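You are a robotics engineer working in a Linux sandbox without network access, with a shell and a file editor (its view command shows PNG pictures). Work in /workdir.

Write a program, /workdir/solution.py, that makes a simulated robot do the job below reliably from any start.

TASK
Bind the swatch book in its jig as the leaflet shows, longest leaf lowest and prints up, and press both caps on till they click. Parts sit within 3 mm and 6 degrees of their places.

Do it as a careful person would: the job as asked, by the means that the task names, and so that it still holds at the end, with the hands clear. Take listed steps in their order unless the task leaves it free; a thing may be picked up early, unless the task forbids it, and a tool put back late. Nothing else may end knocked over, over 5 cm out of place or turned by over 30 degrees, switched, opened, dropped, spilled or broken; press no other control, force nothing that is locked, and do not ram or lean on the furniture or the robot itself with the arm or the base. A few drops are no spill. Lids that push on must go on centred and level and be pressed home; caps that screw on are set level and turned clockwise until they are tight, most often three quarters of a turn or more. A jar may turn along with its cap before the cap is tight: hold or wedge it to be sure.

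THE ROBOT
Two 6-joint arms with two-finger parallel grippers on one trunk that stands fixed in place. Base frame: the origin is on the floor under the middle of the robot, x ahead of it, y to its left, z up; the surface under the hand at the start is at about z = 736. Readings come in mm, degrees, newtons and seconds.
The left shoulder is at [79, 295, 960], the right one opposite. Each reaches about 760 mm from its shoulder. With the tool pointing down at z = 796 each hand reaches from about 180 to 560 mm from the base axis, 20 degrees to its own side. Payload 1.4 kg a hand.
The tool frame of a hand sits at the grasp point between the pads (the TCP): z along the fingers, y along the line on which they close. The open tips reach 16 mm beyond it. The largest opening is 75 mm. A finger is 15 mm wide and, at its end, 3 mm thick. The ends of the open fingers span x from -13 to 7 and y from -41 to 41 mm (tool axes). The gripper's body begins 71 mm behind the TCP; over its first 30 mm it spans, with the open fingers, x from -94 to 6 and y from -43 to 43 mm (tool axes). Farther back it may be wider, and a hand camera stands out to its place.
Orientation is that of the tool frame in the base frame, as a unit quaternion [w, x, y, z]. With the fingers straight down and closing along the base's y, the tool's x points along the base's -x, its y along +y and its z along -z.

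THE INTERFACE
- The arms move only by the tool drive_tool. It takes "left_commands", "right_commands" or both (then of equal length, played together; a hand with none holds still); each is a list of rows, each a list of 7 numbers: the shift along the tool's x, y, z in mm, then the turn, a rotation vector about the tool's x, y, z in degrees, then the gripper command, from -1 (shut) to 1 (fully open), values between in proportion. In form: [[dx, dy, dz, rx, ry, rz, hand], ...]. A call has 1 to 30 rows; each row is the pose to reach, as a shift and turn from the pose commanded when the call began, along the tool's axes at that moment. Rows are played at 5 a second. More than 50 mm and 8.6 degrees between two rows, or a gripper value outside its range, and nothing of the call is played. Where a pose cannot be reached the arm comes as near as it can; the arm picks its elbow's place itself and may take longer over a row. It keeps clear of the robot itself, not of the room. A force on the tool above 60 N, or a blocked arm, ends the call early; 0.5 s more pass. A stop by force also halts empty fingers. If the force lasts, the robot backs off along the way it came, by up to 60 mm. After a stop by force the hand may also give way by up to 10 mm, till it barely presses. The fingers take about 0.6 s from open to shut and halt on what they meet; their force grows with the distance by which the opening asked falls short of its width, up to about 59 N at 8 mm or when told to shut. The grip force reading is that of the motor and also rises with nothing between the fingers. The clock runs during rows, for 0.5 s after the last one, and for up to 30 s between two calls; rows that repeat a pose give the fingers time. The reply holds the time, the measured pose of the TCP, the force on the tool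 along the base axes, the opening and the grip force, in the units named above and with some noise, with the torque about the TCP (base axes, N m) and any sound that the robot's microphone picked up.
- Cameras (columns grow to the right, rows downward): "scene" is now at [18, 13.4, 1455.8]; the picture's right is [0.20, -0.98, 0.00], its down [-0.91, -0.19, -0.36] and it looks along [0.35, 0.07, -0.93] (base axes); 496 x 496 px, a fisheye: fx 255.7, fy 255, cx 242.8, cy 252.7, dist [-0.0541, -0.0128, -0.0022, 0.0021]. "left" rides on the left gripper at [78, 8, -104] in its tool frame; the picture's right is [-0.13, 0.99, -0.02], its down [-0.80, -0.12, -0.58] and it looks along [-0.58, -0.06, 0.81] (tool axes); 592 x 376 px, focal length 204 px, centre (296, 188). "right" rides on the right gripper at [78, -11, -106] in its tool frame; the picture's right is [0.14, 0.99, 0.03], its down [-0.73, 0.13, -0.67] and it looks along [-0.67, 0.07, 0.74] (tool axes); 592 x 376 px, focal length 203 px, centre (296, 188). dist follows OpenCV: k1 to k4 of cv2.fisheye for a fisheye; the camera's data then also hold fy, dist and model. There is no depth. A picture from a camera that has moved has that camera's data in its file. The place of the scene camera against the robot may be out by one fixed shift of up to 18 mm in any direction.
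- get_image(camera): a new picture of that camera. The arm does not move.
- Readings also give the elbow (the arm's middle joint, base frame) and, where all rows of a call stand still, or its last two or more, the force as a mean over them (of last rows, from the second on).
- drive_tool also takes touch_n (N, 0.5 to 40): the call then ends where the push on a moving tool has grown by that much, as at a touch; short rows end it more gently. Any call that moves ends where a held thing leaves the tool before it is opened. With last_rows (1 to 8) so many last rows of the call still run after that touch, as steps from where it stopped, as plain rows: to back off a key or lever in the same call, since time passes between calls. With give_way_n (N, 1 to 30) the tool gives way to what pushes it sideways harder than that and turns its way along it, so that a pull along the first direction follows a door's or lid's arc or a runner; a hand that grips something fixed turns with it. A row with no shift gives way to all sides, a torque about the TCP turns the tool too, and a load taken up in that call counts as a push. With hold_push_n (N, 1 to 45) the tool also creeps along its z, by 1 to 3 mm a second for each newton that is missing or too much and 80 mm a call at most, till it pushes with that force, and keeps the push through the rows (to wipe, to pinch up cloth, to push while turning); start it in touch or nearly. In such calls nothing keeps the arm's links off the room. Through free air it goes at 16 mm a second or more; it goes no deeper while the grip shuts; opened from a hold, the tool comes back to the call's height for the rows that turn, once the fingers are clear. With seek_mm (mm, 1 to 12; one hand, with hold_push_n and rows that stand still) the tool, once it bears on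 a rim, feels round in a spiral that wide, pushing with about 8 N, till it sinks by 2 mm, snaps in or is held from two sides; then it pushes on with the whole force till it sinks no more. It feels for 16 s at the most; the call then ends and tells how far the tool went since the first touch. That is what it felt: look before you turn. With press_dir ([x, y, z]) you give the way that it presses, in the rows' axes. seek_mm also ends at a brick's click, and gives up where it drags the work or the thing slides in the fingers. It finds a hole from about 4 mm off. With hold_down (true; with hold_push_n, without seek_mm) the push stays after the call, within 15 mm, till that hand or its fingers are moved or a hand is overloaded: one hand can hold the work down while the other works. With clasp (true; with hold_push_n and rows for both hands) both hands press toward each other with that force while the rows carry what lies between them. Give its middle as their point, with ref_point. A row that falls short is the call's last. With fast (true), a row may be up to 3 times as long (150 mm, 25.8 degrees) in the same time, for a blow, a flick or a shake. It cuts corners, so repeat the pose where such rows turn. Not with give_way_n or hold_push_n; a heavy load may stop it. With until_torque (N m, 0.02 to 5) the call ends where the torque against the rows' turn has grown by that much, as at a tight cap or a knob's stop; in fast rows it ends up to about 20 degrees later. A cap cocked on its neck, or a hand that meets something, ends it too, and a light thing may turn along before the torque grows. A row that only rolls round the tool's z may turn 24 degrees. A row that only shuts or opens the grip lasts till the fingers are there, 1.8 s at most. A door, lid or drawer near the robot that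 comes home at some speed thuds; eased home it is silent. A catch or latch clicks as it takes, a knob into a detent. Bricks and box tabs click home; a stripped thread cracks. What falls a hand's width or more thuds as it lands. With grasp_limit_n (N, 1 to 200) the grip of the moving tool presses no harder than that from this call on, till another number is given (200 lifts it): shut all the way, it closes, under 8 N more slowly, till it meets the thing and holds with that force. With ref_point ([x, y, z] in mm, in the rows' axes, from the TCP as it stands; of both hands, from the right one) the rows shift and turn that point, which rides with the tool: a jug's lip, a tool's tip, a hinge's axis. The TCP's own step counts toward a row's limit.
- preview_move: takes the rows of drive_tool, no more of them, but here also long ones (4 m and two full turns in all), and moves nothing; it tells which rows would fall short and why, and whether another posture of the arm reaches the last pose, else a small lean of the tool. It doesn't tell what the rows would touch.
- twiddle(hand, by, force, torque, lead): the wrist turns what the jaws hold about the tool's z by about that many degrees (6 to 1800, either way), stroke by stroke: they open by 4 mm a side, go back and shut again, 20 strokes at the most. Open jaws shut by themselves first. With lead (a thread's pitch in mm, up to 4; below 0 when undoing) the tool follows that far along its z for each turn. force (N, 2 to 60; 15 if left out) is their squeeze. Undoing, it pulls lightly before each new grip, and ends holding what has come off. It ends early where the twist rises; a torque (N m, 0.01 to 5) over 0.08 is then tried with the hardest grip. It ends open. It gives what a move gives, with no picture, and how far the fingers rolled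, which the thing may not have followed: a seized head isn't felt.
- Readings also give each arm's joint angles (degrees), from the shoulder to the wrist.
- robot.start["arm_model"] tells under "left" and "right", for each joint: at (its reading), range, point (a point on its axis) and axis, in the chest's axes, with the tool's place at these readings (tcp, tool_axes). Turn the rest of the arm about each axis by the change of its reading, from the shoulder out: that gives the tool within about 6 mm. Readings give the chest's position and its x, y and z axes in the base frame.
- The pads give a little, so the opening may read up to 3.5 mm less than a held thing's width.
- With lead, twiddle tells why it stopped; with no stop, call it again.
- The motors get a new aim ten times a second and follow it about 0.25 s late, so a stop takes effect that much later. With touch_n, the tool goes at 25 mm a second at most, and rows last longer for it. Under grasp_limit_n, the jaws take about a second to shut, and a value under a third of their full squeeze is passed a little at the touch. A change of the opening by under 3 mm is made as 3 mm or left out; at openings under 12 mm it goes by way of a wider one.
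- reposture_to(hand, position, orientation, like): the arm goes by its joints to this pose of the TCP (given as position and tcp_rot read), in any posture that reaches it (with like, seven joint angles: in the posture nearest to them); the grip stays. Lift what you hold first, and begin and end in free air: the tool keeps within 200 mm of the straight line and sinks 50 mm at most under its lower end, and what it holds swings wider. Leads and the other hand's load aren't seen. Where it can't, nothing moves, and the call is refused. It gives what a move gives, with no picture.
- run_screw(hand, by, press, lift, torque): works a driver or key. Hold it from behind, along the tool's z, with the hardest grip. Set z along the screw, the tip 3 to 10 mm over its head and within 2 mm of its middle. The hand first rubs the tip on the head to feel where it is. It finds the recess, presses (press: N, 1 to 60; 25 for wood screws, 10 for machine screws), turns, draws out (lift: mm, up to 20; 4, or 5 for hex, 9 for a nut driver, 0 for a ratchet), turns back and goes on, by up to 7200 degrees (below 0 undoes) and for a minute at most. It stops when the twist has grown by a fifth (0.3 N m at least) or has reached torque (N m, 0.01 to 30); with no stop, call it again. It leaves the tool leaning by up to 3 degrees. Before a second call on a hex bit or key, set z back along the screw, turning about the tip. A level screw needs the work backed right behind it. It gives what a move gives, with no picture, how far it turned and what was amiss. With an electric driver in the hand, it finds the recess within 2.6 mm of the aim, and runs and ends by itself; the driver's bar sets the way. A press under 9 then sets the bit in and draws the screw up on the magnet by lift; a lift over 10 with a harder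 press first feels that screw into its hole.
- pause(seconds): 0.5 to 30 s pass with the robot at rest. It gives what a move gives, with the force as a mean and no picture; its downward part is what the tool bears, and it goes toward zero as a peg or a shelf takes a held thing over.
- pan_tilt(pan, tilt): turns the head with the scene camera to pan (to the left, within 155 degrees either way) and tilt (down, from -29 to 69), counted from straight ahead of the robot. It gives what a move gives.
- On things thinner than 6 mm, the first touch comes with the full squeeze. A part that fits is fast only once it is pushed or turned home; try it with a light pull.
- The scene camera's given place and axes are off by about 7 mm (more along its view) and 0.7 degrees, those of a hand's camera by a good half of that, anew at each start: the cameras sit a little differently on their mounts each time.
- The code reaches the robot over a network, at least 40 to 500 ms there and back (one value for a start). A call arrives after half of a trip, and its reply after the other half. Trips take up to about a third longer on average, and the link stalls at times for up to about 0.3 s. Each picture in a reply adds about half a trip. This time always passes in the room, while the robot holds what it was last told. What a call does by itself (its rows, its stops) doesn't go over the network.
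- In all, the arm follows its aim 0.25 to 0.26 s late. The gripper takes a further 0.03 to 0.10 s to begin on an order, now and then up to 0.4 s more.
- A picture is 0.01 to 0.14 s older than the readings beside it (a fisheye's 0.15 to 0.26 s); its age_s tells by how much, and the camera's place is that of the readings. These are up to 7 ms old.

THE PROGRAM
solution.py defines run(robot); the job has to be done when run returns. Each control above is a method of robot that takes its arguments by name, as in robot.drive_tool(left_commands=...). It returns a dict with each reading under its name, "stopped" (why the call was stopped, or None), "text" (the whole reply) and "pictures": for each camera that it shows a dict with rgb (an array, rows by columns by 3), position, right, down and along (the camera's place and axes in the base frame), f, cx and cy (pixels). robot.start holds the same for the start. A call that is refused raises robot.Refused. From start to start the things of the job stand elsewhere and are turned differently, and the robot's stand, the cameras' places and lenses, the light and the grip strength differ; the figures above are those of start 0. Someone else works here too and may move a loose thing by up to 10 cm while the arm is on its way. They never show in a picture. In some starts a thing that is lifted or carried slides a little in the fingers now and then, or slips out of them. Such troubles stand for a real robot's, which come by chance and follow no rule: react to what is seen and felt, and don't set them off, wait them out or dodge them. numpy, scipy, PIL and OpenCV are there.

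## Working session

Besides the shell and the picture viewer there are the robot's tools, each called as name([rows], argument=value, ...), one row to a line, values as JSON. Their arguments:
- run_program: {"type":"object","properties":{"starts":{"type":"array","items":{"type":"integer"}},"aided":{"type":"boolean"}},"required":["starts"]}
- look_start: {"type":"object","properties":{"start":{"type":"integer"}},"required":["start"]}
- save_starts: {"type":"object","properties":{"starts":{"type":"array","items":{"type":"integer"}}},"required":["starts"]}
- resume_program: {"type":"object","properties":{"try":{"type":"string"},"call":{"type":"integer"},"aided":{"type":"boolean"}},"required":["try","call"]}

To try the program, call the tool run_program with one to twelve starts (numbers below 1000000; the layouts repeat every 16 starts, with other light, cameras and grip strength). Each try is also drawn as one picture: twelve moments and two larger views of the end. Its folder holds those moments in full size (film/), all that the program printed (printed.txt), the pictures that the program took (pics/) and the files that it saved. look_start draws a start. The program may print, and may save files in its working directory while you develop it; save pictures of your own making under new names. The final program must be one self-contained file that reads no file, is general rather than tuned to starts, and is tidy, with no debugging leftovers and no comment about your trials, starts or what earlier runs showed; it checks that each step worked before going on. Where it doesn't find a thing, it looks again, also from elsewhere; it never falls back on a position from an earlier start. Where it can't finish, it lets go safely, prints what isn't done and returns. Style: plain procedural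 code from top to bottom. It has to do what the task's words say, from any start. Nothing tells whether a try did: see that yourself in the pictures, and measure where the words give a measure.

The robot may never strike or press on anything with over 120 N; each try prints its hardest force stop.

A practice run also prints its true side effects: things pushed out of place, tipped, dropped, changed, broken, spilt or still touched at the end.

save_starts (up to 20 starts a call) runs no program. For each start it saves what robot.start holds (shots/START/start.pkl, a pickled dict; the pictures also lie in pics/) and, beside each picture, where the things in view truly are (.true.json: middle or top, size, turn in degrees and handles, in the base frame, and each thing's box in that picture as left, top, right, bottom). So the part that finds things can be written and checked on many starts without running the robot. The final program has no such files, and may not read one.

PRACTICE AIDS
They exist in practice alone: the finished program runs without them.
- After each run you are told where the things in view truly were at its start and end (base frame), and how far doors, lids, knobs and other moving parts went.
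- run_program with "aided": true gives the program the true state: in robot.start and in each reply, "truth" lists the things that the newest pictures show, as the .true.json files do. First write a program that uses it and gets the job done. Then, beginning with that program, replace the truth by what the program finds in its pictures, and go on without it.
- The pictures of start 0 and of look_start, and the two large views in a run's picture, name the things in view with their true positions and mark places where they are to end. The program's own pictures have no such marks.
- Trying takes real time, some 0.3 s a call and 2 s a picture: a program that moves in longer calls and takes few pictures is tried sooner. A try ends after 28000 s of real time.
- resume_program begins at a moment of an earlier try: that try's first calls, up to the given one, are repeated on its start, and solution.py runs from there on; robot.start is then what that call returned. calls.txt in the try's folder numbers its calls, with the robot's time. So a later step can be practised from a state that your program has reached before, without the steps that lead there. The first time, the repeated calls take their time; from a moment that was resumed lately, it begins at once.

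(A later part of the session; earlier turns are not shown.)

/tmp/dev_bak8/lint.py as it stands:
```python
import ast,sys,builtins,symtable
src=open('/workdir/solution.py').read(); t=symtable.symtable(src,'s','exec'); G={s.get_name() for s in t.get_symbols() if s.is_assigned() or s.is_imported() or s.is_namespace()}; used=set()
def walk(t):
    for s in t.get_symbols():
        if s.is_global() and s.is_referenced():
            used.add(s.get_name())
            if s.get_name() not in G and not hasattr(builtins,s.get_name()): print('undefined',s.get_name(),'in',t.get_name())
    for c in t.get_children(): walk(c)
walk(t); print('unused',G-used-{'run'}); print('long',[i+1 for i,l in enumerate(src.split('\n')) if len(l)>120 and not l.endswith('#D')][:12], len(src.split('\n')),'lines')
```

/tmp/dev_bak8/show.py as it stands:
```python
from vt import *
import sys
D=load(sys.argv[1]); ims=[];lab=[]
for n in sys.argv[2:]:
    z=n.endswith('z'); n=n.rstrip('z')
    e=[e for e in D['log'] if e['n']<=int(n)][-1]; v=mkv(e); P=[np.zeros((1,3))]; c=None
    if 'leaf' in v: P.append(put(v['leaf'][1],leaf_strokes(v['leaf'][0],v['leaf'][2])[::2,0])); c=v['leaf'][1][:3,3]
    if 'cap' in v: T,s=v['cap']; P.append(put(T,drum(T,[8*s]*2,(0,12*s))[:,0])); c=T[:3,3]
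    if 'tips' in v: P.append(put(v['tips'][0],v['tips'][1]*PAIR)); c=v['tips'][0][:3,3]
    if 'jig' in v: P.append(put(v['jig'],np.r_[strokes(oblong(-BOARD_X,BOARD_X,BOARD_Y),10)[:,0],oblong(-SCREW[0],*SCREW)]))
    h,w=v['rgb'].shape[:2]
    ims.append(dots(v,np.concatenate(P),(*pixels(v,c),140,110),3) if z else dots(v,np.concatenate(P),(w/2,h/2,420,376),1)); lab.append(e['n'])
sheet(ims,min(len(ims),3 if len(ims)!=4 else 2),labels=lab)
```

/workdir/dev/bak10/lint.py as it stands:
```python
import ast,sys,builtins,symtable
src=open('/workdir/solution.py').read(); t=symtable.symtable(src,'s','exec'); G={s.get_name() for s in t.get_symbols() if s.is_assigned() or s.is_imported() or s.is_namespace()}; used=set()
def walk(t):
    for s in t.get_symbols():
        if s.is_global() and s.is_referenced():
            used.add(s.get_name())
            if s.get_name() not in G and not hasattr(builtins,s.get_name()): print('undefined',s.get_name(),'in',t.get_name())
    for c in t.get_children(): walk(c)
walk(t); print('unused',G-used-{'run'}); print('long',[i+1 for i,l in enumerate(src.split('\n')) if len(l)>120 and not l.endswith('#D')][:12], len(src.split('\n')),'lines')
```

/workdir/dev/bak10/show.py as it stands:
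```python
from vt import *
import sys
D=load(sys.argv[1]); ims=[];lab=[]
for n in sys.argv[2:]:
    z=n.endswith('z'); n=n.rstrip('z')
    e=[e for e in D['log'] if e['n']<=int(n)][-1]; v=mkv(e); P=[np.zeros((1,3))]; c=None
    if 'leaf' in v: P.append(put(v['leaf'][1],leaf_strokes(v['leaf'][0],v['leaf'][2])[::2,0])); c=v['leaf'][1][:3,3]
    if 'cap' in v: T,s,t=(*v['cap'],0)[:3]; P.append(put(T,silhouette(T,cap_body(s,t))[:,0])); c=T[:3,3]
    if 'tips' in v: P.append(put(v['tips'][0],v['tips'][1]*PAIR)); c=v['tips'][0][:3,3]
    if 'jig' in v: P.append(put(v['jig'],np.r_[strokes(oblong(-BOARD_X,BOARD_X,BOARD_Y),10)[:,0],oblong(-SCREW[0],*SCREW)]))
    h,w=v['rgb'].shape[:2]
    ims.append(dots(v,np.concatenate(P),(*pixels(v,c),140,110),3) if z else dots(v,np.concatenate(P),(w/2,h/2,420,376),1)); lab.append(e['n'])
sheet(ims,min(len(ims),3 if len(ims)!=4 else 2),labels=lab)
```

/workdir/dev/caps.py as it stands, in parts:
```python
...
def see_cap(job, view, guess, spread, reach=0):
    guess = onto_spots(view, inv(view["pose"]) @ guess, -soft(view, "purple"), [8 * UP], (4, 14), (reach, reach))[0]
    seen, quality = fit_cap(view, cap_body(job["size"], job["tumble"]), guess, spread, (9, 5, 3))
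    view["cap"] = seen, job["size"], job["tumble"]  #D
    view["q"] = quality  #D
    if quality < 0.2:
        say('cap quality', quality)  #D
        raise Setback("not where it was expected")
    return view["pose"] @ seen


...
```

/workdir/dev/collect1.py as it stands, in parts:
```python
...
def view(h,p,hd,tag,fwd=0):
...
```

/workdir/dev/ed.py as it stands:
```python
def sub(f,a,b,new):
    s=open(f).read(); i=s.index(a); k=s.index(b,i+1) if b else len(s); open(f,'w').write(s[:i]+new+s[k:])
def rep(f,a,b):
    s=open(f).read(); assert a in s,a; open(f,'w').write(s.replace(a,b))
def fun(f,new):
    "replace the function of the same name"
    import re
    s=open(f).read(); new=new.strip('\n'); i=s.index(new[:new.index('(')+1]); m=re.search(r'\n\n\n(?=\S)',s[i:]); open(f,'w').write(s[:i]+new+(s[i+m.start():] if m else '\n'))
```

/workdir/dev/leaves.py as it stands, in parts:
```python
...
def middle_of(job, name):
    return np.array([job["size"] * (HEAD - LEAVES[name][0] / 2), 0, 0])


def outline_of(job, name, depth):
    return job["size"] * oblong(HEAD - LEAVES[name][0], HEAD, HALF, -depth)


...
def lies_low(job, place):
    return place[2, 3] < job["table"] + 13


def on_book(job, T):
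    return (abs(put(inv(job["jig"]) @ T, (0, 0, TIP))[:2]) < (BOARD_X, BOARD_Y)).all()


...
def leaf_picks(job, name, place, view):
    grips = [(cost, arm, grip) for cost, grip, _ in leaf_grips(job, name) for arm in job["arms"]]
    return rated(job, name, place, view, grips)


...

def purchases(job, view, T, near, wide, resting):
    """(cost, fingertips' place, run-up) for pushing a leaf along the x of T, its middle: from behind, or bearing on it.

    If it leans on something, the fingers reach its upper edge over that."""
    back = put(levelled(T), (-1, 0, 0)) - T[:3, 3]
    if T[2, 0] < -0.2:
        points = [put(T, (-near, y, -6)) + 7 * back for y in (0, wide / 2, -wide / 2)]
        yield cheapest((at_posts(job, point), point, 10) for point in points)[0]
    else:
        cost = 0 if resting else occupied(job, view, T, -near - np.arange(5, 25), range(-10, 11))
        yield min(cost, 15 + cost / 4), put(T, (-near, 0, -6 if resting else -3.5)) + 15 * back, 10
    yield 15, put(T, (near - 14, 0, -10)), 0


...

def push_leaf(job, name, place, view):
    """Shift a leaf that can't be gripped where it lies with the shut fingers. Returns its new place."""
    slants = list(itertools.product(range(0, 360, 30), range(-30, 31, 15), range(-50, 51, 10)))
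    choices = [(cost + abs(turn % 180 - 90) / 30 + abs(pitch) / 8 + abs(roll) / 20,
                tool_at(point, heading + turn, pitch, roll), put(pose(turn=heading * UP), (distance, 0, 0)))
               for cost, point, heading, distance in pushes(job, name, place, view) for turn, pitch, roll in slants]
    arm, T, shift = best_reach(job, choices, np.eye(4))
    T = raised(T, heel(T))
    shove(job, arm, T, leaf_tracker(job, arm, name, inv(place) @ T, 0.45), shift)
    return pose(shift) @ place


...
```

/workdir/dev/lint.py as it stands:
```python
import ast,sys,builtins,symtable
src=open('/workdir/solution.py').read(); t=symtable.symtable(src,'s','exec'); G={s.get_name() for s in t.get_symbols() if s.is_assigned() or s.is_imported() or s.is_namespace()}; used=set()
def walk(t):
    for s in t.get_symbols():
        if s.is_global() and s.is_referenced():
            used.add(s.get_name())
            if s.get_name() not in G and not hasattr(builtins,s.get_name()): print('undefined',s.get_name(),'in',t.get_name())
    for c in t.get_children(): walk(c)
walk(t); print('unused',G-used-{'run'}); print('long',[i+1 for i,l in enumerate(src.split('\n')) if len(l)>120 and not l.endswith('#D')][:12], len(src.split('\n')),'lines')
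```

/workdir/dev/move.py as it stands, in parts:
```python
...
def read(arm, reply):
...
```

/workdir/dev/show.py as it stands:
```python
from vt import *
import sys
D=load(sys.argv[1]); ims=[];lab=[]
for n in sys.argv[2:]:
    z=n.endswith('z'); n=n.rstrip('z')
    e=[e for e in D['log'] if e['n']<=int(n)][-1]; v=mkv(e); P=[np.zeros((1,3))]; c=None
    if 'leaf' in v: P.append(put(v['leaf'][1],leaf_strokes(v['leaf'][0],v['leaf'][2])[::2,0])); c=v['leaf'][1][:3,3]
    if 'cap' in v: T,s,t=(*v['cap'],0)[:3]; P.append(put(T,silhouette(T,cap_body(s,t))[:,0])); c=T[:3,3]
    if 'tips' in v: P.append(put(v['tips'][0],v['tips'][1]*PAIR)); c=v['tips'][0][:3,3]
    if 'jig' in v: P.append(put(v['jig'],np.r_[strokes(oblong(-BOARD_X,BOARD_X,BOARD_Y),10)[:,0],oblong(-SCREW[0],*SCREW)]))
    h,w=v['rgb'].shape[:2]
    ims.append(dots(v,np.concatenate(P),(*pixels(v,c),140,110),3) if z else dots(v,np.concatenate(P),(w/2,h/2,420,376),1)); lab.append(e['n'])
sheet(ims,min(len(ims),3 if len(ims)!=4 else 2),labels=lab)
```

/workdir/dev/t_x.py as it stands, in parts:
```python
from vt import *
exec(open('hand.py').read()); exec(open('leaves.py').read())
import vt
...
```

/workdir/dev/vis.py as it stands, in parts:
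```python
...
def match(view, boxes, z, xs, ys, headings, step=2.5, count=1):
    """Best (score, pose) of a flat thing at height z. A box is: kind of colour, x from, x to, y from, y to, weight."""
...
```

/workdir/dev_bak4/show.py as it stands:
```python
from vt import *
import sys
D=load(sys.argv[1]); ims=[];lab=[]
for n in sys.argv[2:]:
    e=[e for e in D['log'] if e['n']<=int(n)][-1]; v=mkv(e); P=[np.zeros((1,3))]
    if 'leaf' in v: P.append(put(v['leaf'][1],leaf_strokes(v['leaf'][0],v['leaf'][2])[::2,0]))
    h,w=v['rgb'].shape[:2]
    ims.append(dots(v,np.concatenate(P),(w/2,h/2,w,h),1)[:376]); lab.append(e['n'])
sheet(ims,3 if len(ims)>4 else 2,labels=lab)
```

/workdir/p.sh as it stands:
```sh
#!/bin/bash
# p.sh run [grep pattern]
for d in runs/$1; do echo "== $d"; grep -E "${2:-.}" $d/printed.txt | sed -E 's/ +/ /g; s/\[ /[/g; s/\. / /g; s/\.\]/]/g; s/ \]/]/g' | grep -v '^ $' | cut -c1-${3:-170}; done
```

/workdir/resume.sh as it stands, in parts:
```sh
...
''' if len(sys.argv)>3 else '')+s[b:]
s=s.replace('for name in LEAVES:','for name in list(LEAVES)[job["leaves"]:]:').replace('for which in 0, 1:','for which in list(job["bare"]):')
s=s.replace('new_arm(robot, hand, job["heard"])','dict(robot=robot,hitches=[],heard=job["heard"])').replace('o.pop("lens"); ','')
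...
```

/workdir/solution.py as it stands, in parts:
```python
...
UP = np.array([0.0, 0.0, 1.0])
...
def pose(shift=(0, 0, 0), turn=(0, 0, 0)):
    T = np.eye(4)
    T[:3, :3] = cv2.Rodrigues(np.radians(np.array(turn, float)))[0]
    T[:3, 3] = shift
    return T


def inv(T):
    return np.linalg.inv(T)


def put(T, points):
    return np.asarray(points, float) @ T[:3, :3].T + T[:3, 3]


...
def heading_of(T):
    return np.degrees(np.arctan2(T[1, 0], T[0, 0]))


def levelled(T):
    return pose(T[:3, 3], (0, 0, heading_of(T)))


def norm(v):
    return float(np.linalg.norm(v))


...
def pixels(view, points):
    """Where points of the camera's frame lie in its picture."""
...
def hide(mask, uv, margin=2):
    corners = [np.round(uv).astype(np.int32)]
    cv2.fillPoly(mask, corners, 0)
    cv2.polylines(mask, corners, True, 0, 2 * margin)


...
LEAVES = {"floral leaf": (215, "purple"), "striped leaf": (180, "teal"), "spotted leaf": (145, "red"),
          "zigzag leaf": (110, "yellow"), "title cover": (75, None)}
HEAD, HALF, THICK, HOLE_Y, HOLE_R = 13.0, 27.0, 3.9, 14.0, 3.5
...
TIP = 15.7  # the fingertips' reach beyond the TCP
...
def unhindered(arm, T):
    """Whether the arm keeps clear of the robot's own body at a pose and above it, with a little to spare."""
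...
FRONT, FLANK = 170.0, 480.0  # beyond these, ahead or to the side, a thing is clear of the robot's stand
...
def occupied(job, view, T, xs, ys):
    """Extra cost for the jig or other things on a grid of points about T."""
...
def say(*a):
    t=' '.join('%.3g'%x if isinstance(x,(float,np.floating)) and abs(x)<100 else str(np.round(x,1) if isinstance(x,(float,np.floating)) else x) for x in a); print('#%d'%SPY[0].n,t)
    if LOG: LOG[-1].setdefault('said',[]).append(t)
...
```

```bash
cd /workdir; cat > /tmp/e.py <<'E'
import glob,re,numpy as np
num=lambda s:[float(x) for x in re.findall(r'-?\d+\.?\d*',s)]
for f in sorted(glob.glob('runs/0[45][0-9]_*/printed.txt')):
    if int(f[5:8])<47: continue
    L=open(f).read().split('\n'); last=None; pend=None
    for l in L:
        m=re.match(r'#(\d+) found (\w+) \w+ (\S+) \[(.*)\]',l)
        if m and m.group(2)!='cap' and float(m.group(3))>0.7:
            p=np.array(num(m.group(4)))
            if pend: print(f[5:18],m.group(2),pend,'tilt',last[3:5],'moved',(p-last)[[0,1,5]].round()); pend=None
            last=p
        m=re.match(r'#(\d+) shove \[(.*?)\] .* \[(.*)\]',l)
        if m: pend=(m.group(1),num(m.group(2))[2],np.round(num(m.group(3))[:2]).tolist())
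E
python3 /tmp/e.py; cd dev; python3 -W ignore show.py 060_start2024 70 82 84
```

```text
052_start2017 floral ('117', -13.5, [-30.0, -3.0]) tilt [ 1.4 -0.9] moved [-4. -7. -5.]
052_start2017 striped ('236', -11.0, [-30.0, -3.0]) tilt [-2.4 -2. ] moved [ 1.  3. -5.]
052_start2017 striped ('252', -0.1, [-0.0, -60.0]) tilt [ 0.3 -3.4] moved [ -4. -43.   3.]
052_start2017 title ('529', -2.6, [-40.0, -5.0]) tilt [-0.2 -0. ] moved [-34.  -2.   1.]
052_start2018 zigzag ('494', -0.5, [-17.0, 58.0]) tilt [-16.3 -24.1] moved [-32.  24.  17.]
052_start2020 spotted ('260', -11.6, [-30.0, 0.0]) tilt [-14.6 -11.7] moved [-20.   5.   0.]
052_start2020 spotted ('279', 0.1, [1.0, 60.0]) tilt [-0.1 -0.5] moved [ 3. 45.  0.]
052_start2020 spotted ('345', -10.1, [-30.0, 1.0]) tilt [-0.1 -0.3] moved [-23.   1.  -0.]
052_start2020 title ('550', -0.2, [2.0, 60.0]) tilt [-4.2 -3.3] moved [ 3. 43.  1.]
052_start2022 floral ('122', -10.5, [-30.0, -3.0]) tilt [-6.3 -8.1] moved [-20.  -6.   0.]
052_start2022 floral ('162', -9.4, [-30.0, -3.0]) tilt [-0.2  0. ] moved [-23.  -6.   0.]
053_start2016 spotted ('453', -18.1, [3.0, 50.0]) tilt [-22.2 -20.7] moved [-10.  32.   2.]
053_start2016 zigzag ('687', 1.0, [-20.0, 57.0]) tilt [-13.4 -17.7] moved [-8. 18. -1.]
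053_start2019 zigzag ('558', -11.3, [-30.0, -5.0]) tilt [-9.  -8.6] moved [-10.  -1.   2.]
053_start2019 zigzag ('585', -10.1, [-30.0, -5.0]) tilt [-1.6 -0.4] moved [-8. -1. -1.]
053_start2019 zigzag ('613', 0.5, [-10.0, 59.0]) tilt [-0.8  1.5] moved [-6. 46.  0.]
053_start2019 title ('794', -18.6, [-50.0, -5.0]) tilt [-19.6 -24.9] moved [ 2. -2.  1.]
053_start2019 title ('820', -14.8, [-50.0, -6.0]) tilt [-22.2 -16.9] moved [-15.  -2.   3.]
053_start2019 title ('849', -10.1, [-50.0, -7.0]) tilt [-0.5 -1.4] moved [-22.  -2.   0.]
053_start2021 spotted ('415', 1.1, [-12.0, 59.0]) tilt [-3.4 -2.9] moved [-6. 45. -2.]
053_start2023 spotted ('570', -11.3, [-30.0, -2.0]) tilt [-0.8 -0.9] moved [-11.  -3.   0.]
053_start2024 title ('648', -14.5, [-50.0, 4.0]) tilt [-21.7 -27.1] moved [-3. -2.  6.]
053_start2024 title ('668', -10.8, [-50.0, -1.0]) tilt [-18.5 -25. ] moved [-3.  3.  2.]
053_start2024 title ('689', -17.2, [-50.0, -3.0]) tilt [-18.8 -25.8] moved [ 2. -1. -0.]
053_start2024 title ('705', -11.8, [-50.0, -4.0]) tilt [-23.5 -24.9] moved [ 3. -2.  1.]
053_start2024 title ('731', -19.1, [-50.0, -4.0]) tilt [-23.5 -24.2] moved [ 0. -0.  0.]
053_start2024 title ('765', -11.2, [-50.0, -3.0]) tilt [-18.4 -25.5] moved [0. 4. 1.]
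053_start2024 title ('792', -12.6, [-50.0, -4.0]) tilt [-18.1 -25.1] moved [ 0. -1. -0.]
053_start2024 title ('811', -22.7, [-50.0, -3.0]) tilt [-18.  -25.2] moved [-2. -1. -1.]
053_start2025 spotted ('428', -11.9, [-30.0, -3.0]) tilt [-9.  -7.3] moved [-15.  -1.   0.]
053_start2025 spotted ('458', -10.4, [-30.0, -2.0]) tilt [ 0.2 -0.2] moved [-16.  -1.  -0.]
053_start2025 zigzag ('569', 1.3, [-4.0, 60.0]) tilt [-20.2 -21.1] moved [-16.  39.   7.]
053_start2026 striped ('362', -11.9, [-50.0, 4.0]) tilt [-0.8 -1.6] moved [-42.  10.   1.]
053_start2026 spotted ('474', -10.2, [-50.0, 2.0]) tilt [-1.  -1.2] moved [-40.   4.  -1.]
053_start2027 floral ('99', -9.0, [-30.0, 3.0]) tilt [ 2.3 -3.5] moved [-17.  11.   2.]
053_start2028 striped ('198', -12.2, [-50.0, 4.0]) tilt [-14.3 -14.2] moved [ 2. -3.  0.]
053_start2028 striped ('214', -14.6, [-50.0, 4.0]) tilt [-1.5 -3.1] moved [-2.  4.  0.]
053_start2028 striped ('230', -10.0, [-50.0, 4.0]) tilt [-1.2 -1.2] moved [-1. -3. -1.]
053_start2028 striped ('247', 0.4, [-50.0, 4.0]) tilt [-1.  -2.3] moved [-0. -0.  0.]
053_start2028 striped ('264', -9.9, [-50.0, 4.0]) tilt [-1.3 -2.6] moved [-1.  4.  0.]
053_start2028 striped ('280', -9.6, [-50.0, 4.0]) tilt [-0.8 -2.5] moved [-3.  1.  0.]
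053_start2028 striped ('296', -8.9, [-50.0, 4.0]) tilt [-1.  -3.3] moved [-13.   2.  -5.]
053_start2028 striped ('312', -8.7, [-30.0, 5.0]) tilt [-0.3 -3.2] moved [-9.  2.  3.]
053_start2028 striped ('328', -10.4, [-30.0, 3.0]) tilt [ 0.7 -1.2] moved [-2.  1. -6.]
053_start2029 floral ('192', 3.1, [40.0, -2.0]) tilt [ 2.4 -1.1] moved [0. 2. 0.]
053_start2029 floral ('249', 1.7, [40.0, -2.0]) tilt [ 2.5 -1. ] moved [0. 2. 0.]
053_start2029 spotted ('548', -2.8, [-38.0, -13.0]) tilt [ 0.8 -1.1] moved [-36.  -6.   0.]
054_start2033 title ('294', -1.0, [-40.0, -4.0]) tilt [-0.2  0.1] moved [-35.  -1.   1.]
054_start2034 zigzag ('389', -0.6, [-16.0, 58.0]) tilt [-13.  -15.5] moved [-15.  12.   9.]
054_start2039 zigzag ('349', -13.8, [-50.0, -5.0]) tilt [-21.4 -19.6] moved [ 1.  1. -1.]
057_start2039 zigzag ('25', -9.6, [-60.0, -6.0]) tilt [-21.6 -18.2] moved [-12.  -2.   2.]
057_start2039 zigzag ('51', -12.4, [-50.0, -5.0]) tilt [-6.4 -6.9] moved [-7.  2.  1.]
057_start2039 zigzag ('80', -10.8, [-50.0, -5.0]) tilt [-1.4 -2.3] moved [-26.  -9.  -2.]
```

```bash
cd /workdir/dev && cat > /tmp/e.py <<'E'
from ed import *
sub('leaves.py','def purchases','def push_leaf','''def purchases(job, view, T, near, resting):
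    """(cost, fingertips' place, run-up) for a push along x from a leaf's middle T: behind its edge, or bearing on it."""
    behind = 0 if resting else occupied(job, view, T, -near - np.arange(5, 25), range(-10, 11))
    back = put(levelled(T), (-15, 0, 0)) - T[:3, 3]
    return [(min(behind, 15 + behind / 3), put(T, (-near, 0, -6 if resting else -3.5 - 10 * abs(T[2, 1]))) + back, 10),
            (15 + 40 * norm(T[2, :2]), put(T, (near - 14, 0, -10)), 0)]


def pushes(job, name, place, view):
    """(cost, fingertips' place, heading, distance) of pushes after which a leaf may be gripped.

    On a rest it goes along the rails. On the table it should meet nothing and stay near the jig; pushed at its end, it
    can veer away from what it lies against."""
    resting, middle = not lies_low(job, place) and place[2, 2] > 0.995, middle_of(job, name)
    halves = job["size"] * np.array([LEAVES[name][0] / 2, HALF])
    hide(view["tinted"], pixels(view, put(inv(view["pose"]) @ place, outline_of(job, name, 0))), 4)
    moves = [(90, 0, 30), (270, 0, 30)]
    if not resting or on_book(job, place @ pose(middle)):
        moves += [(turn, 0, 50) for turn in (0, 90, 180, 270)]
    if not resting:
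        moves += itertools.product((0, 180), (25, -25), [70])
    for turn, veer, distance in moves:
        T = place @ pose(middle, turn * UP)
        near, wide = halves[::-1] if turn % 180 else halves
        way = levelled(T) @ pose(turn=veer * UP)
        goal = pose(distance * way[:3, 0]) @ levelled(place)
        if put(goal, middle)[0] < FRONT - 25:
            continue
        cost = next((cost for cost, arm, grip in leaf_picks(job, name, goal, view) if unhindered(arm, goal @ grip)), 45)
        if not resting:
            before, after = (abs(put(inv(job["jig"]) @ X, middle)[1]) for X in (place, goal))
            cost += 2 * occupied(job, view, way, near + np.arange(5, distance), np.arange(-wide, wide))
            cost += max(0, after - max(before, 120)) / 2 + abs(veer) / 4
        for extra, point, run_up in purchases(job, view, T, near, resting):
            repeats = sum(norm((put(other, TIP * UP) - point)[:2]) < 10 for other in job["tried"])
            say('pushes', turn, veer, distance, cost, extra, repeats)  #D
            yield cost + extra + 14 * repeats, point, heading_of(way), distance + run_up


''')
rep('caps.py','if quality < 0.2:','if quality < 0.12:')
E
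PYTHONPATH=$PYTHONPATH:. python3 /tmp/e.py; cd ..; ./resume.sh 053_start2024 title any; sed -i 's/for which in list(job\["bare"\]):/for which in []:/' solution.py
```

```text
['420']
```

resume_program(try="053_start2024", call=625, aided=true)

```text
start 2024: the program ran to its end; ended at 2617 s after 140 calls; force stops 0; side effects: book table sign was pushed out of place; picture: runs/061_start2024/film.png
truly, at the start (base frame, mm): floral swatch leaf middle [493.0, 255.0, 761.0], turned -102.0 degrees; striped swatch leaf middle [477.0, -331.0, 760.0], turned 72.0 degrees; spotted swatch leaf middle [577.0, 237.0, 761.0], turned -102.0 degrees; zigzag swatch leaf middle [409.0, 274.0, 761.0], turned -102.0 degrees; title cover middle [556.0, -381.0, 760.0], turned -131.0 degrees; post cap middle [582.0, -497.0, 745.0], turned -155.0 degrees; post cap middle [548.0, -194.0, 745.0], turned -3.0 degrees; back cover middle [471.0, -61.0, 760.0], turned -88.0 degrees; long leaf rest middle [493.0, 255.0, 748.0], turned -102.0 degrees; short leaf rest middle [519.0, -355.0, 748.0], turned -126.0 degrees
truly, at the end (base frame, mm): floral swatch leaf middle [471.0, -59.0, 751.0], turned -88.0 degrees; striped swatch leaf middle [471.0, -42.0, 755.0], turned -88.0 degrees; spotted swatch leaf middle [469.0, -26.0, 758.0], turned -88.0 degrees; zigzag swatch leaf middle [468.0, -8.0, 762.0], turned -89.0 degrees; title cover middle [468.0, 9.0, 766.0], turned -89.0 degrees; post cap middle [582.0, -497.0, 745.0], turned -155.0 degrees; post cap middle [548.0, -194.0, 745.0], turned -3.0 degrees; short leaf rest middle [509.0, -352.0, 748.0], turned -128.0 degrees; long leaf rest middle [493.0, 255.0, 748.0], turned -102.0 degrees
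```

```bash
cd /workdir; ./p.sh '061*' '.' 150 | grep -v -E 'hover|down' | awk '!/pushes/ || $6+$7<50' | head -60; ./resume.sh 054_start2039 zigzag any; sed -i 's/for which in list(job\["bare"\]):/for which in []:/; s/list(LEAVES)\[job\["leaves"\]:\]:/list(LEAVES)[3:4]:/' solution.py
```

```text
== runs/061_start2024
#0 CHECKPOINT title cover
#10 scene title cover [(0.96, array([445., -17])), (0.53, array([608., -495])), (0.53, array([537., -467])), (0.51, array([508., -207])), (0.5, array(
#13 found title cover 0.706 [441.9 -16.2 758.9 -21.7 -27.9 84.7]
#13 pushes 90 0 50 4.43 35 0
#13 pushes 90 0 50 4.43 36.3 0
#26 shove [0.1 0.7 0.6 -3 -0.8 -1.7] [-1.1, -1.4, 2.4] [-59.83 4.57 0]
#28 shoved 28 [8.6, 7.2, -2.5] [0.3 1.4 1.5 -0.4 0.1 -0.3]
#34 found title cover 0.924 [425.8 -16.7 752.4 -6.4 -6.4 88.7]
#34 pushes 90 0 30 8.42 35 0
#34 pushes 90 0 30 8.42 20.6 0
#34 pushes 90 0 50 2.95 35 0
#34 pushes 90 0 50 2.95 20.6 0
#34 pushes 0 25 70 22.9 6.7 0
#34 pushes 0 25 70 22.9 20.6 0
#34 pushes 180 -25 70 8.71 22.3 0
#34 pushes 180 -25 70 8.71 20.6 0
#43 shove [-0.4 -1.3 -9.9 1.7 -0.5 0.1] [-2.6, -2.6, 6.8] [-49.99 1.02 0]
#45 shoved 45 [7.1, 6.1, -3.0] [3.8 -7.2 -1.7 1.4 0.9 0]
#51 found title cover 0.983 [423.6 -16.8 752.1 -6.5 -6.3 88.8]
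#51 pushes 90 0 30 5.84 35 0
#51 pushes 90 0 30 5.84 20.7 1
#51 pushes 90 0 50 2.85 35 0
#51 pushes 90 0 50 2.85 20.7 1
#51 pushes 0 25 70 16.4 1.42 0
#51 pushes 0 25 70 16.4 20.7 0
#51 pushes 180 -25 70 7.91 16.2 0
#51 pushes 180 -25 70 7.91 20.7 0
#60 shove [2.5 -1.3 0.9 -0.4 0.8 0.1] [-0.1, -1.2, 2.7] [-32.54 73.08 0]
#62 shoved 62 [-11.3, -10.7, 2.0] [22.4 -10.9 1.2 2.6 5.1 -0.7]
#71 found title cover 1 [412.4 14.3 755.8 -1 -3.2 59.1]
#76 spots 284
#87 take left [-37.3 0 12.9 179.3 -0 -15.7] 0.923 [413.7 10 754.5 -2.6 -4.5 59.5]
#92 high -1.3 [1.1 -0.4 1.1 0.7 -0.2 0.2] 0.5 2.5
#93 width 51.9 52
#95 held [-0.1 -2.1 2 -0.4 -0 -3.6]
#97 tips [92.72 0.31] 0.353 False
#112 entered [-0.2 0 -5.2 -0.3 -1.5 0.7]
#114 entered [0.2 0.7 -9 -0.3 -2 0.6] again
#120 bound title cover 0.839 [0.4 -0.8 0.6 -0 -0.1 -0.8] 0.964
#120 tips [92.28 -0.31] 0.83 True
#120 CHECKPOINT square
#127 askew [0.64 0 0.6] 0.0862
The book is bound, and both caps have clicked.
#129 askew [0.48 0.13 0.5] -0.0138
['297']
```

resume_program(try="054_start2039", call=333, aided=true)

```text
start 2039: the program ran to its end; ended at 1303 s after 297 calls; force stops 0; side effects: none; picture: runs/062_start2039/film.png
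truly, at the start (base frame, mm): floral swatch leaf middle [390.0, 205.0, 753.0], turned -84.0 degrees; striped swatch leaf middle [365.0, -394.0, 754.0], turned 124.0 degrees; spotted swatch leaf middle [476.0, 214.0, 753.0], turned -84.0 degrees; zigzag swatch leaf middle [327.0, 161.0, 753.0], turned -75.0 degrees; title cover middle [451.0, -346.0, 754.0], turned 125.0 degrees; post cap middle [361.0, -201.0, 739.0], turned -78.0 degrees; post cap middle [610.0, -286.0, 739.0], turned 99.0 degrees; short leaf rest middle [414.0, -375.0, 742.0], turned -54.0 degrees; long leaf rest middle [408.0, 185.0, 741.0], turned -74.0 degrees
truly, at the end (base frame, mm): floral swatch leaf middle [435.0, -63.0, 745.0], turned -86.0 degrees; striped swatch leaf middle [434.0, -46.0, 748.0], turned -86.0 degrees; spotted swatch leaf middle [433.0, -29.0, 752.0], turned -86.0 degrees; zigzag swatch leaf middle [431.0, -13.0, 756.0], turned -87.0 degrees; title cover middle [453.0, -344.0, 754.0], turned 125.0 degrees; post cap middle [361.0, -205.0, 739.0], turned -77.0 degrees; post cap middle [610.0, -286.0, 739.0], turned 99.0 degrees; short leaf rest middle [417.0, -371.0, 742.0], turned -54.0 degrees; long leaf rest middle [412.0, 187.0, 741.0], turned -74.0 degrees
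```

```bash
cd /workdir; ./p.sh '062*' '.' 150 | grep -v -E 'hover|down' | awk '!/pushes/ || $6+$7<50' | head -60; ./p.sh 053_start2028 'DROPPED|CHECK|found' 100 | head -12
```

```text
== runs/062_start2039
#0 CHECKPOINT zigzag leaf
#10 scene zigzag leaf [(1.44, array([381., 24])), (1.04, array([384., -89])), (0.81, array([406., 24])), (0.77, array([375., 49])), (0.71, array([313.
#12 REGAIN right False [0.31 1.21 -1.26 0.75 0.74 1.84]
#14 found zigzag leaf 0.919 [379.5 26.3 740.2 -21.5 -18.4 92.7]
#14 pushes 90 0 30 14.2 35 0
#14 pushes 90 0 30 14.2 32.1 0
#17 pushes 90 0 50 2.26 35 0
#17 pushes 90 0 50 2.26 32.1 0
#17 pushes 0 25 70 22.8 24.5 0
#29 shove [-5.7 4.7 -15.5 -1.1 -3.5 0.6] [-5.6, 7.0, 9.0] [-49.8 -4.46 0]
#31 shoved 31 [8.3, -7.6, -2.2] [-2.8 10.1 -3.2 -1.8 -1 -0.2]
#43 found zigzag leaf 0.927 [372.5 26.5 743.2 -1.9 -2.2 94.9]
#43 pushes 90 0 30 2.4 35.1 0
#43 pushes 90 0 30 2.4 16.8 0
#46 pushes 90 0 50 1.26 35.1 0
#46 pushes 90 0 50 1.26 16.8 0
#46 pushes 0 25 70 10.4 20.7 0
#46 pushes 0 25 70 10.4 16.8 0
#46 pushes 180 -25 70 12.4 13.1 0
#46 pushes 180 -25 70 12.4 16.8 0
#58 shove [-2.9 6 -11.2 1.2 -1.7 0.2] [-2.2, 2.2, 8.8] [-49.81 -4.33 0]
#60 shoved 60 [6.2, -7.3, -2.6] [-1.2 11.4 -2.8 -2.6 -0.3 0]
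#72 found zigzag leaf 0.944 [367.7 26.8 742.3 -1.7 -3 96.1]
#72 pushes 90 0 30 1.26 35 0
#72 pushes 90 0 30 1.26 17.1 1
#75 pushes 90 0 50 1.26 35 0
#75 pushes 90 0 50 1.26 17.1 1
#78 pushes 0 25 70 7.69 13.2 0
#78 pushes 0 25 70 7.69 17.1 0
#78 pushes 180 -25 70 11.4 0.631 0
#78 pushes 180 -25 70 11.4 17.1 0
#97 shove [4.2 0.9 2.1 -0.1 1.2 -0.1] [-1.5, 1.4, 2.5] [-25.92 -75.68 0]
#99 shoved 99 [-6.5, 9.3, 2.2] [0.6 1.3 -0.7 0.2 0.1 0.1]
#108 found zigzag leaf 1 [359.4 -35 736.2 -1.5 -0.3 102.5]
#111 pushes 90 0 30 1.26 35.1 0
#111 pushes 90 0 30 1.26 15.9 0
#114 pushes 90 0 50 1.26 35.1 0
#114 pushes 90 0 50 1.26 15.9 0
#117 pushes 0 25 70 7.51 8.31 0
#117 pushes 0 25 70 7.51 15.9 0
#117 pushes 180 -25 70 13.3 0 0
#117 pushes 180 -25 70 13.3 15.9 0
#129 shove [2.9 0.7 -0.4 0.3 2 0.3] [-0.8, -0.6, 2.2] [-17.35 -78.1 0]
#131 shoved 131 [-8.0, 12.7, 2.2] [-2.3 1.8 0.5 -0.7 -0.7 0.2]
#139 found zigzag leaf 0.968 [356.2 -101.2 737.5 -1.9 0.1 108.8]
#139 pushes 90 0 30 1.65 35.1 0
#139 pushes 90 0 30 1.65 16.2 0
#139 pushes 0 0 50 6.31 6.8 0
#139 pushes 0 0 50 6.31 16.2 0
#142 pushes 90 0 50 1.51 35.1 0
#142 pushes 90 0 50 1.51 16.2 0
#145 pushes 0 25 70 7.51 6.8 0
#145 pushes 0 25 70 7.51 16.2 0
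#145 pushes 180 -25 70 15.9 0 0
#145 pushes 180 -25 70 15.9 16.2 0
#154 shove [0.5 -1.8 1.4 0.3 1.3 0.4] [0.2, -0.9, 2.3] [-19.33 56.8 0]
#156 shoved 156 [-5.1, -4.6, 2.5] [2.3 -3.6 0.4 0.7 0.3 0.2]
#162 found zigzag leaf 1 [347.5 -70.9 735.3 -2.1 -0.7 107.5]
#166 spots 227
== runs/053_start2028
#37 CHECKPOINT floral leaf
#45 found floral leaf 0.98 [491.5 470 782.1 0.7 0.1 107.6]
#76 DROPPED 76
#81 found floral leaf 0.516 [421 155.4 760.9 -23 12.1 90.3]
#83 found floral leaf 0.962 [395.3 155.1 759.8 -0.5 -0.9 85.6]
#123 CHECKPOINT striped leaf
#131 found striped leaf 0.976 [354.6 -341.5 778.2 -1.9 -1 -92.8]
#161 found striped leaf 0.988 [345.2 13.7 757.7 1 -1.2 100.3]
#181 DROPPED 181
#187 found striped leaf 0.963 [444.7 131.1 767.5 -14.3 -14.2 85]
#206 found striped leaf 0.904 [446.2 127.9 765.6 -1.5 -3.1 85.4]
```

```bash
cd /workdir && cat build.sh && ./build.sh setup hand leaves caps job dbg && python3 dev/lint.py; wc -l solution.py dev/{kin,vis,things,move,setup,hand,leaves,caps,job,dbg}.py; awk 'length>120' solution.py | grep -v '#D$' | head; cat p.sh
```

```text
#!/bin/bash
cd /workdir/dev; python3 - "$@" <<'P'
import sys
open('/workdir/solution.py','w').write('\n\n\n'.join(open(f+'.py').read().strip('\n') for f in ['kin','vis','things','move']+sys.argv[1:])+'\n')
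P
python3 -m py_compile /workdir/solution.py
unused set()
long [1468, 1984, 1988, 1990, 1994, 1999, 2005, 2007, 2010, 2018] 2021 lines
  2020 solution.py
    94 dev/kin.py
   231 dev/vis.py
   263 dev/things.py
   338 dev/move.py
   147 dev/setup.py
   233 dev/hand.py
   336 dev/leaves.py
   279 dev/caps.py
    40 dev/job.py
    41 dev/dbg.py
  4022 total
    """(cost, fingertips' place, run-up) for a push along x from a leaf's middle T: behind its edge, or bearing on it."""
    t=' '.join('%.3g'%x if isinstance(x,(float,np.floating)) and abs(x)<100 else str(np.round(x,1) if isinstance(x,(float,np.floating)) else x) for x in a); print('#%d'%SPY[0].n,t)
    def __init__(s,robot): s.r=robot; s.start=robot.start; s.Refused=robot.Refused; s.n=0; s.note(robot.start); SPY.append(s)
        for t in r.get('truth',[]): TRUTH[t['name'].replace(' swatch','') if t['name']!='post cap' else ('cap',*t['centre'][:2])]=t
            ex=[l for l in r['text'].split('\n') if not l.startswith(('time','left_','right_','chest','head pan','left joints allow','right joints allow','stops so far'))]
    return {k:(cv2.imencode('.png',x)[1] if k=='rgb' and x.ndim==3 else x) for k,x in v.items() if k not in('colour','clear','wood','tinted')}
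    v=_look(job,arm); v.update(hand=arm['hand'],mount=arm['mount'],width=arm['width'],table=job['table'],n=SPY[0].n,truth=SPY[0].last.get('truth')); keep(v); return v
    JOB[:]=[job]; v=_survey(job); v.update(hand='scene',table=job['table'],n=SPY[0].n,truth=SPY[0].last.get('truth')); keep(v); return v
    j={k:v for k,v in job.items() if k!='robot'}; j['arms']=[{k:({x:y for x,y in v.items() if x!='rgb'} if k=='lens' else v) for k,v in a.items() if k!='robot'} for a in job['arms']]
        job={k:v for k,v in JOB[0].items() if k not in('robot','scene')}; job['arms']=[{k:v for k,v in a.items() if k!='robot'} for a in job['arms']]
#!/bin/bash
# p.sh run [grep pattern]
for d in runs/$1; do echo "== $d"; grep -E "${2:-.}" $d/printed.txt | sed -E 's/ +/ /g; s/\[ /[/g; s/\. / /g; s/\.\]/]/g; s/ \]/]/g' | grep -v '^ $' | cut -c1-${3:-170}; done
```

```bash
cd /workdir && cat dev/job.py dev/dbg.py
```

```text
# ---------------------------------------------------------------- the job


def stand_clear(job):
    """Let go of whatever is held and take both hands away."""
    for _ in range(3):
        try:
            free_hands(job, None)
            for arm in job["arms"]:
                park(job, arm)
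            return
        except (Setback, job["robot"].Refused) as trouble:
            print(f"while standing clear: {trouble}")


def run(robot):
    job = {"robot": robot, "table": 740.0, "head_error": np.eye(4), "leaflet": None, "widths": [], "heard": [],
           "tried": [], "searched": [], "leaves": 0, "bare": [0, 1], "tumble": 0}
    job["arms"] = [new_arm(robot, hand, job["heard"]) for hand in HANDS]
    try:
        calibrate(job, find_jig(job))
        find_posts(job)
        centre_cover(job)
        for name in LEAVES:
            checkpoint(job, name)  #D
            bind_leaf(job, name)
        checkpoint(job, "square")  #D
        square_stack(job)
        for which in 0, 1:
            checkpoint(job, which)  #D
            cap_post(job, which)
        print("The book is bound, and both caps have clicked.")
        if not square_stack(job):
            print("Not done: the leaves do not lie square.")
        next(views_of_posts(job))  #D
    except (Setback, robot.Refused) as trouble:
        undone = list(LEAVES)[job["leaves"]:] + ["a cap"] * len(job["bare"])
        print(f"Stopped: {trouble}. Not in place: {', '.join(undone)}.")
    stand_clear(job)
    survey(job)  #D
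import pickle
np.set_printoptions(precision=2, suppress=True, linewidth=170)
LOG=[]; TAPS=[]; TRUTH={}; SPY=[]
def say(*a):
    t=' '.join('%.3g'%x if isinstance(x,(float,np.floating)) and abs(x)<100 else str(np.round(x,1) if isinstance(x,(float,np.floating)) else x) for x in a); print('#%d'%SPY[0].n,t)
    if LOG: LOG[-1].setdefault('said',[]).append(t)
def six(D): return np.r_[D[:3,3],turn_of(D)].round(1)
class Spy:
    def __init__(s,robot): s.r=robot; s.start=robot.start; s.Refused=robot.Refused; s.n=0; s.note(robot.start); SPY.append(s)
    def note(s,r):
        for t in r.get('truth',[]): TRUTH[t['name'].replace(' swatch','') if t['name']!='post cap' else ('cap',*t['centre'][:2])]=t
    def __getattr__(s,k):
        def f(**kw):
            r=getattr(s.r,k)(**kw); s.n+=1; s.note(r); s.last=r
            ex=[l for l in r['text'].split('\n') if not l.startswith(('time','left_','right_','chest','head pan','left joints allow','right joints allow','stops so far'))]
            if ex and (k not in('get_image','preview_move') or 'heard' in r['text']): say('REPLY',ex)
            return r
        return f
def shrink(v):
    return {k:(cv2.imencode('.png',x)[1] if k=='rgb' and x.ndim==3 else x) for k,x in v.items() if k not in('colour','clear','wood','tinted')}
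def keep(v):
    LOG.append(v)
    if len(LOG)>20: LOG[-20]=shrink(LOG[-20])
_look=look; _survey=survey; JOB=[]
def look(job,arm):
    v=_look(job,arm); v.update(hand=arm['hand'],mount=arm['mount'],width=arm['width'],table=job['table'],n=SPY[0].n,truth=SPY[0].last.get('truth')); keep(v); return v
def survey(job):
    JOB[:]=[job]; v=_survey(job); v.update(hand='scene',table=job['table'],n=SPY[0].n,truth=SPY[0].last.get('truth')); keep(v); return v
CKPT={}
def checkpoint(job,key):
    j={k:v for k,v in job.items() if k!='robot'}; j['arms']=[{k:({x:y for x,y in v.items() if x!='rgb'} if k=='lens' else v) for k,v in a.items() if k!='robot'} for a in job['arms']]
    CKPT[key]=pickle.dumps(j); say('CHECKPOINT',key)
_run=run
def run(robot):
    try: _run(Spy(robot))
    except Exception:
        import traceback; print(traceback.format_exc()[-900:])
    finally:
        job={k:v for k,v in JOB[0].items() if k not in('robot','scene')}; job['arms']=[{k:v for k,v in a.items() if k!='robot'} for a in job['arms']]
        log=[shrink(v) for v in LOG]
        pickle.dump(dict(log=log,truth=TRUTH,job=job,ckpt=CKPT,taps=TAPS),open('log.pkl','wb')); print(' '*3000)
```

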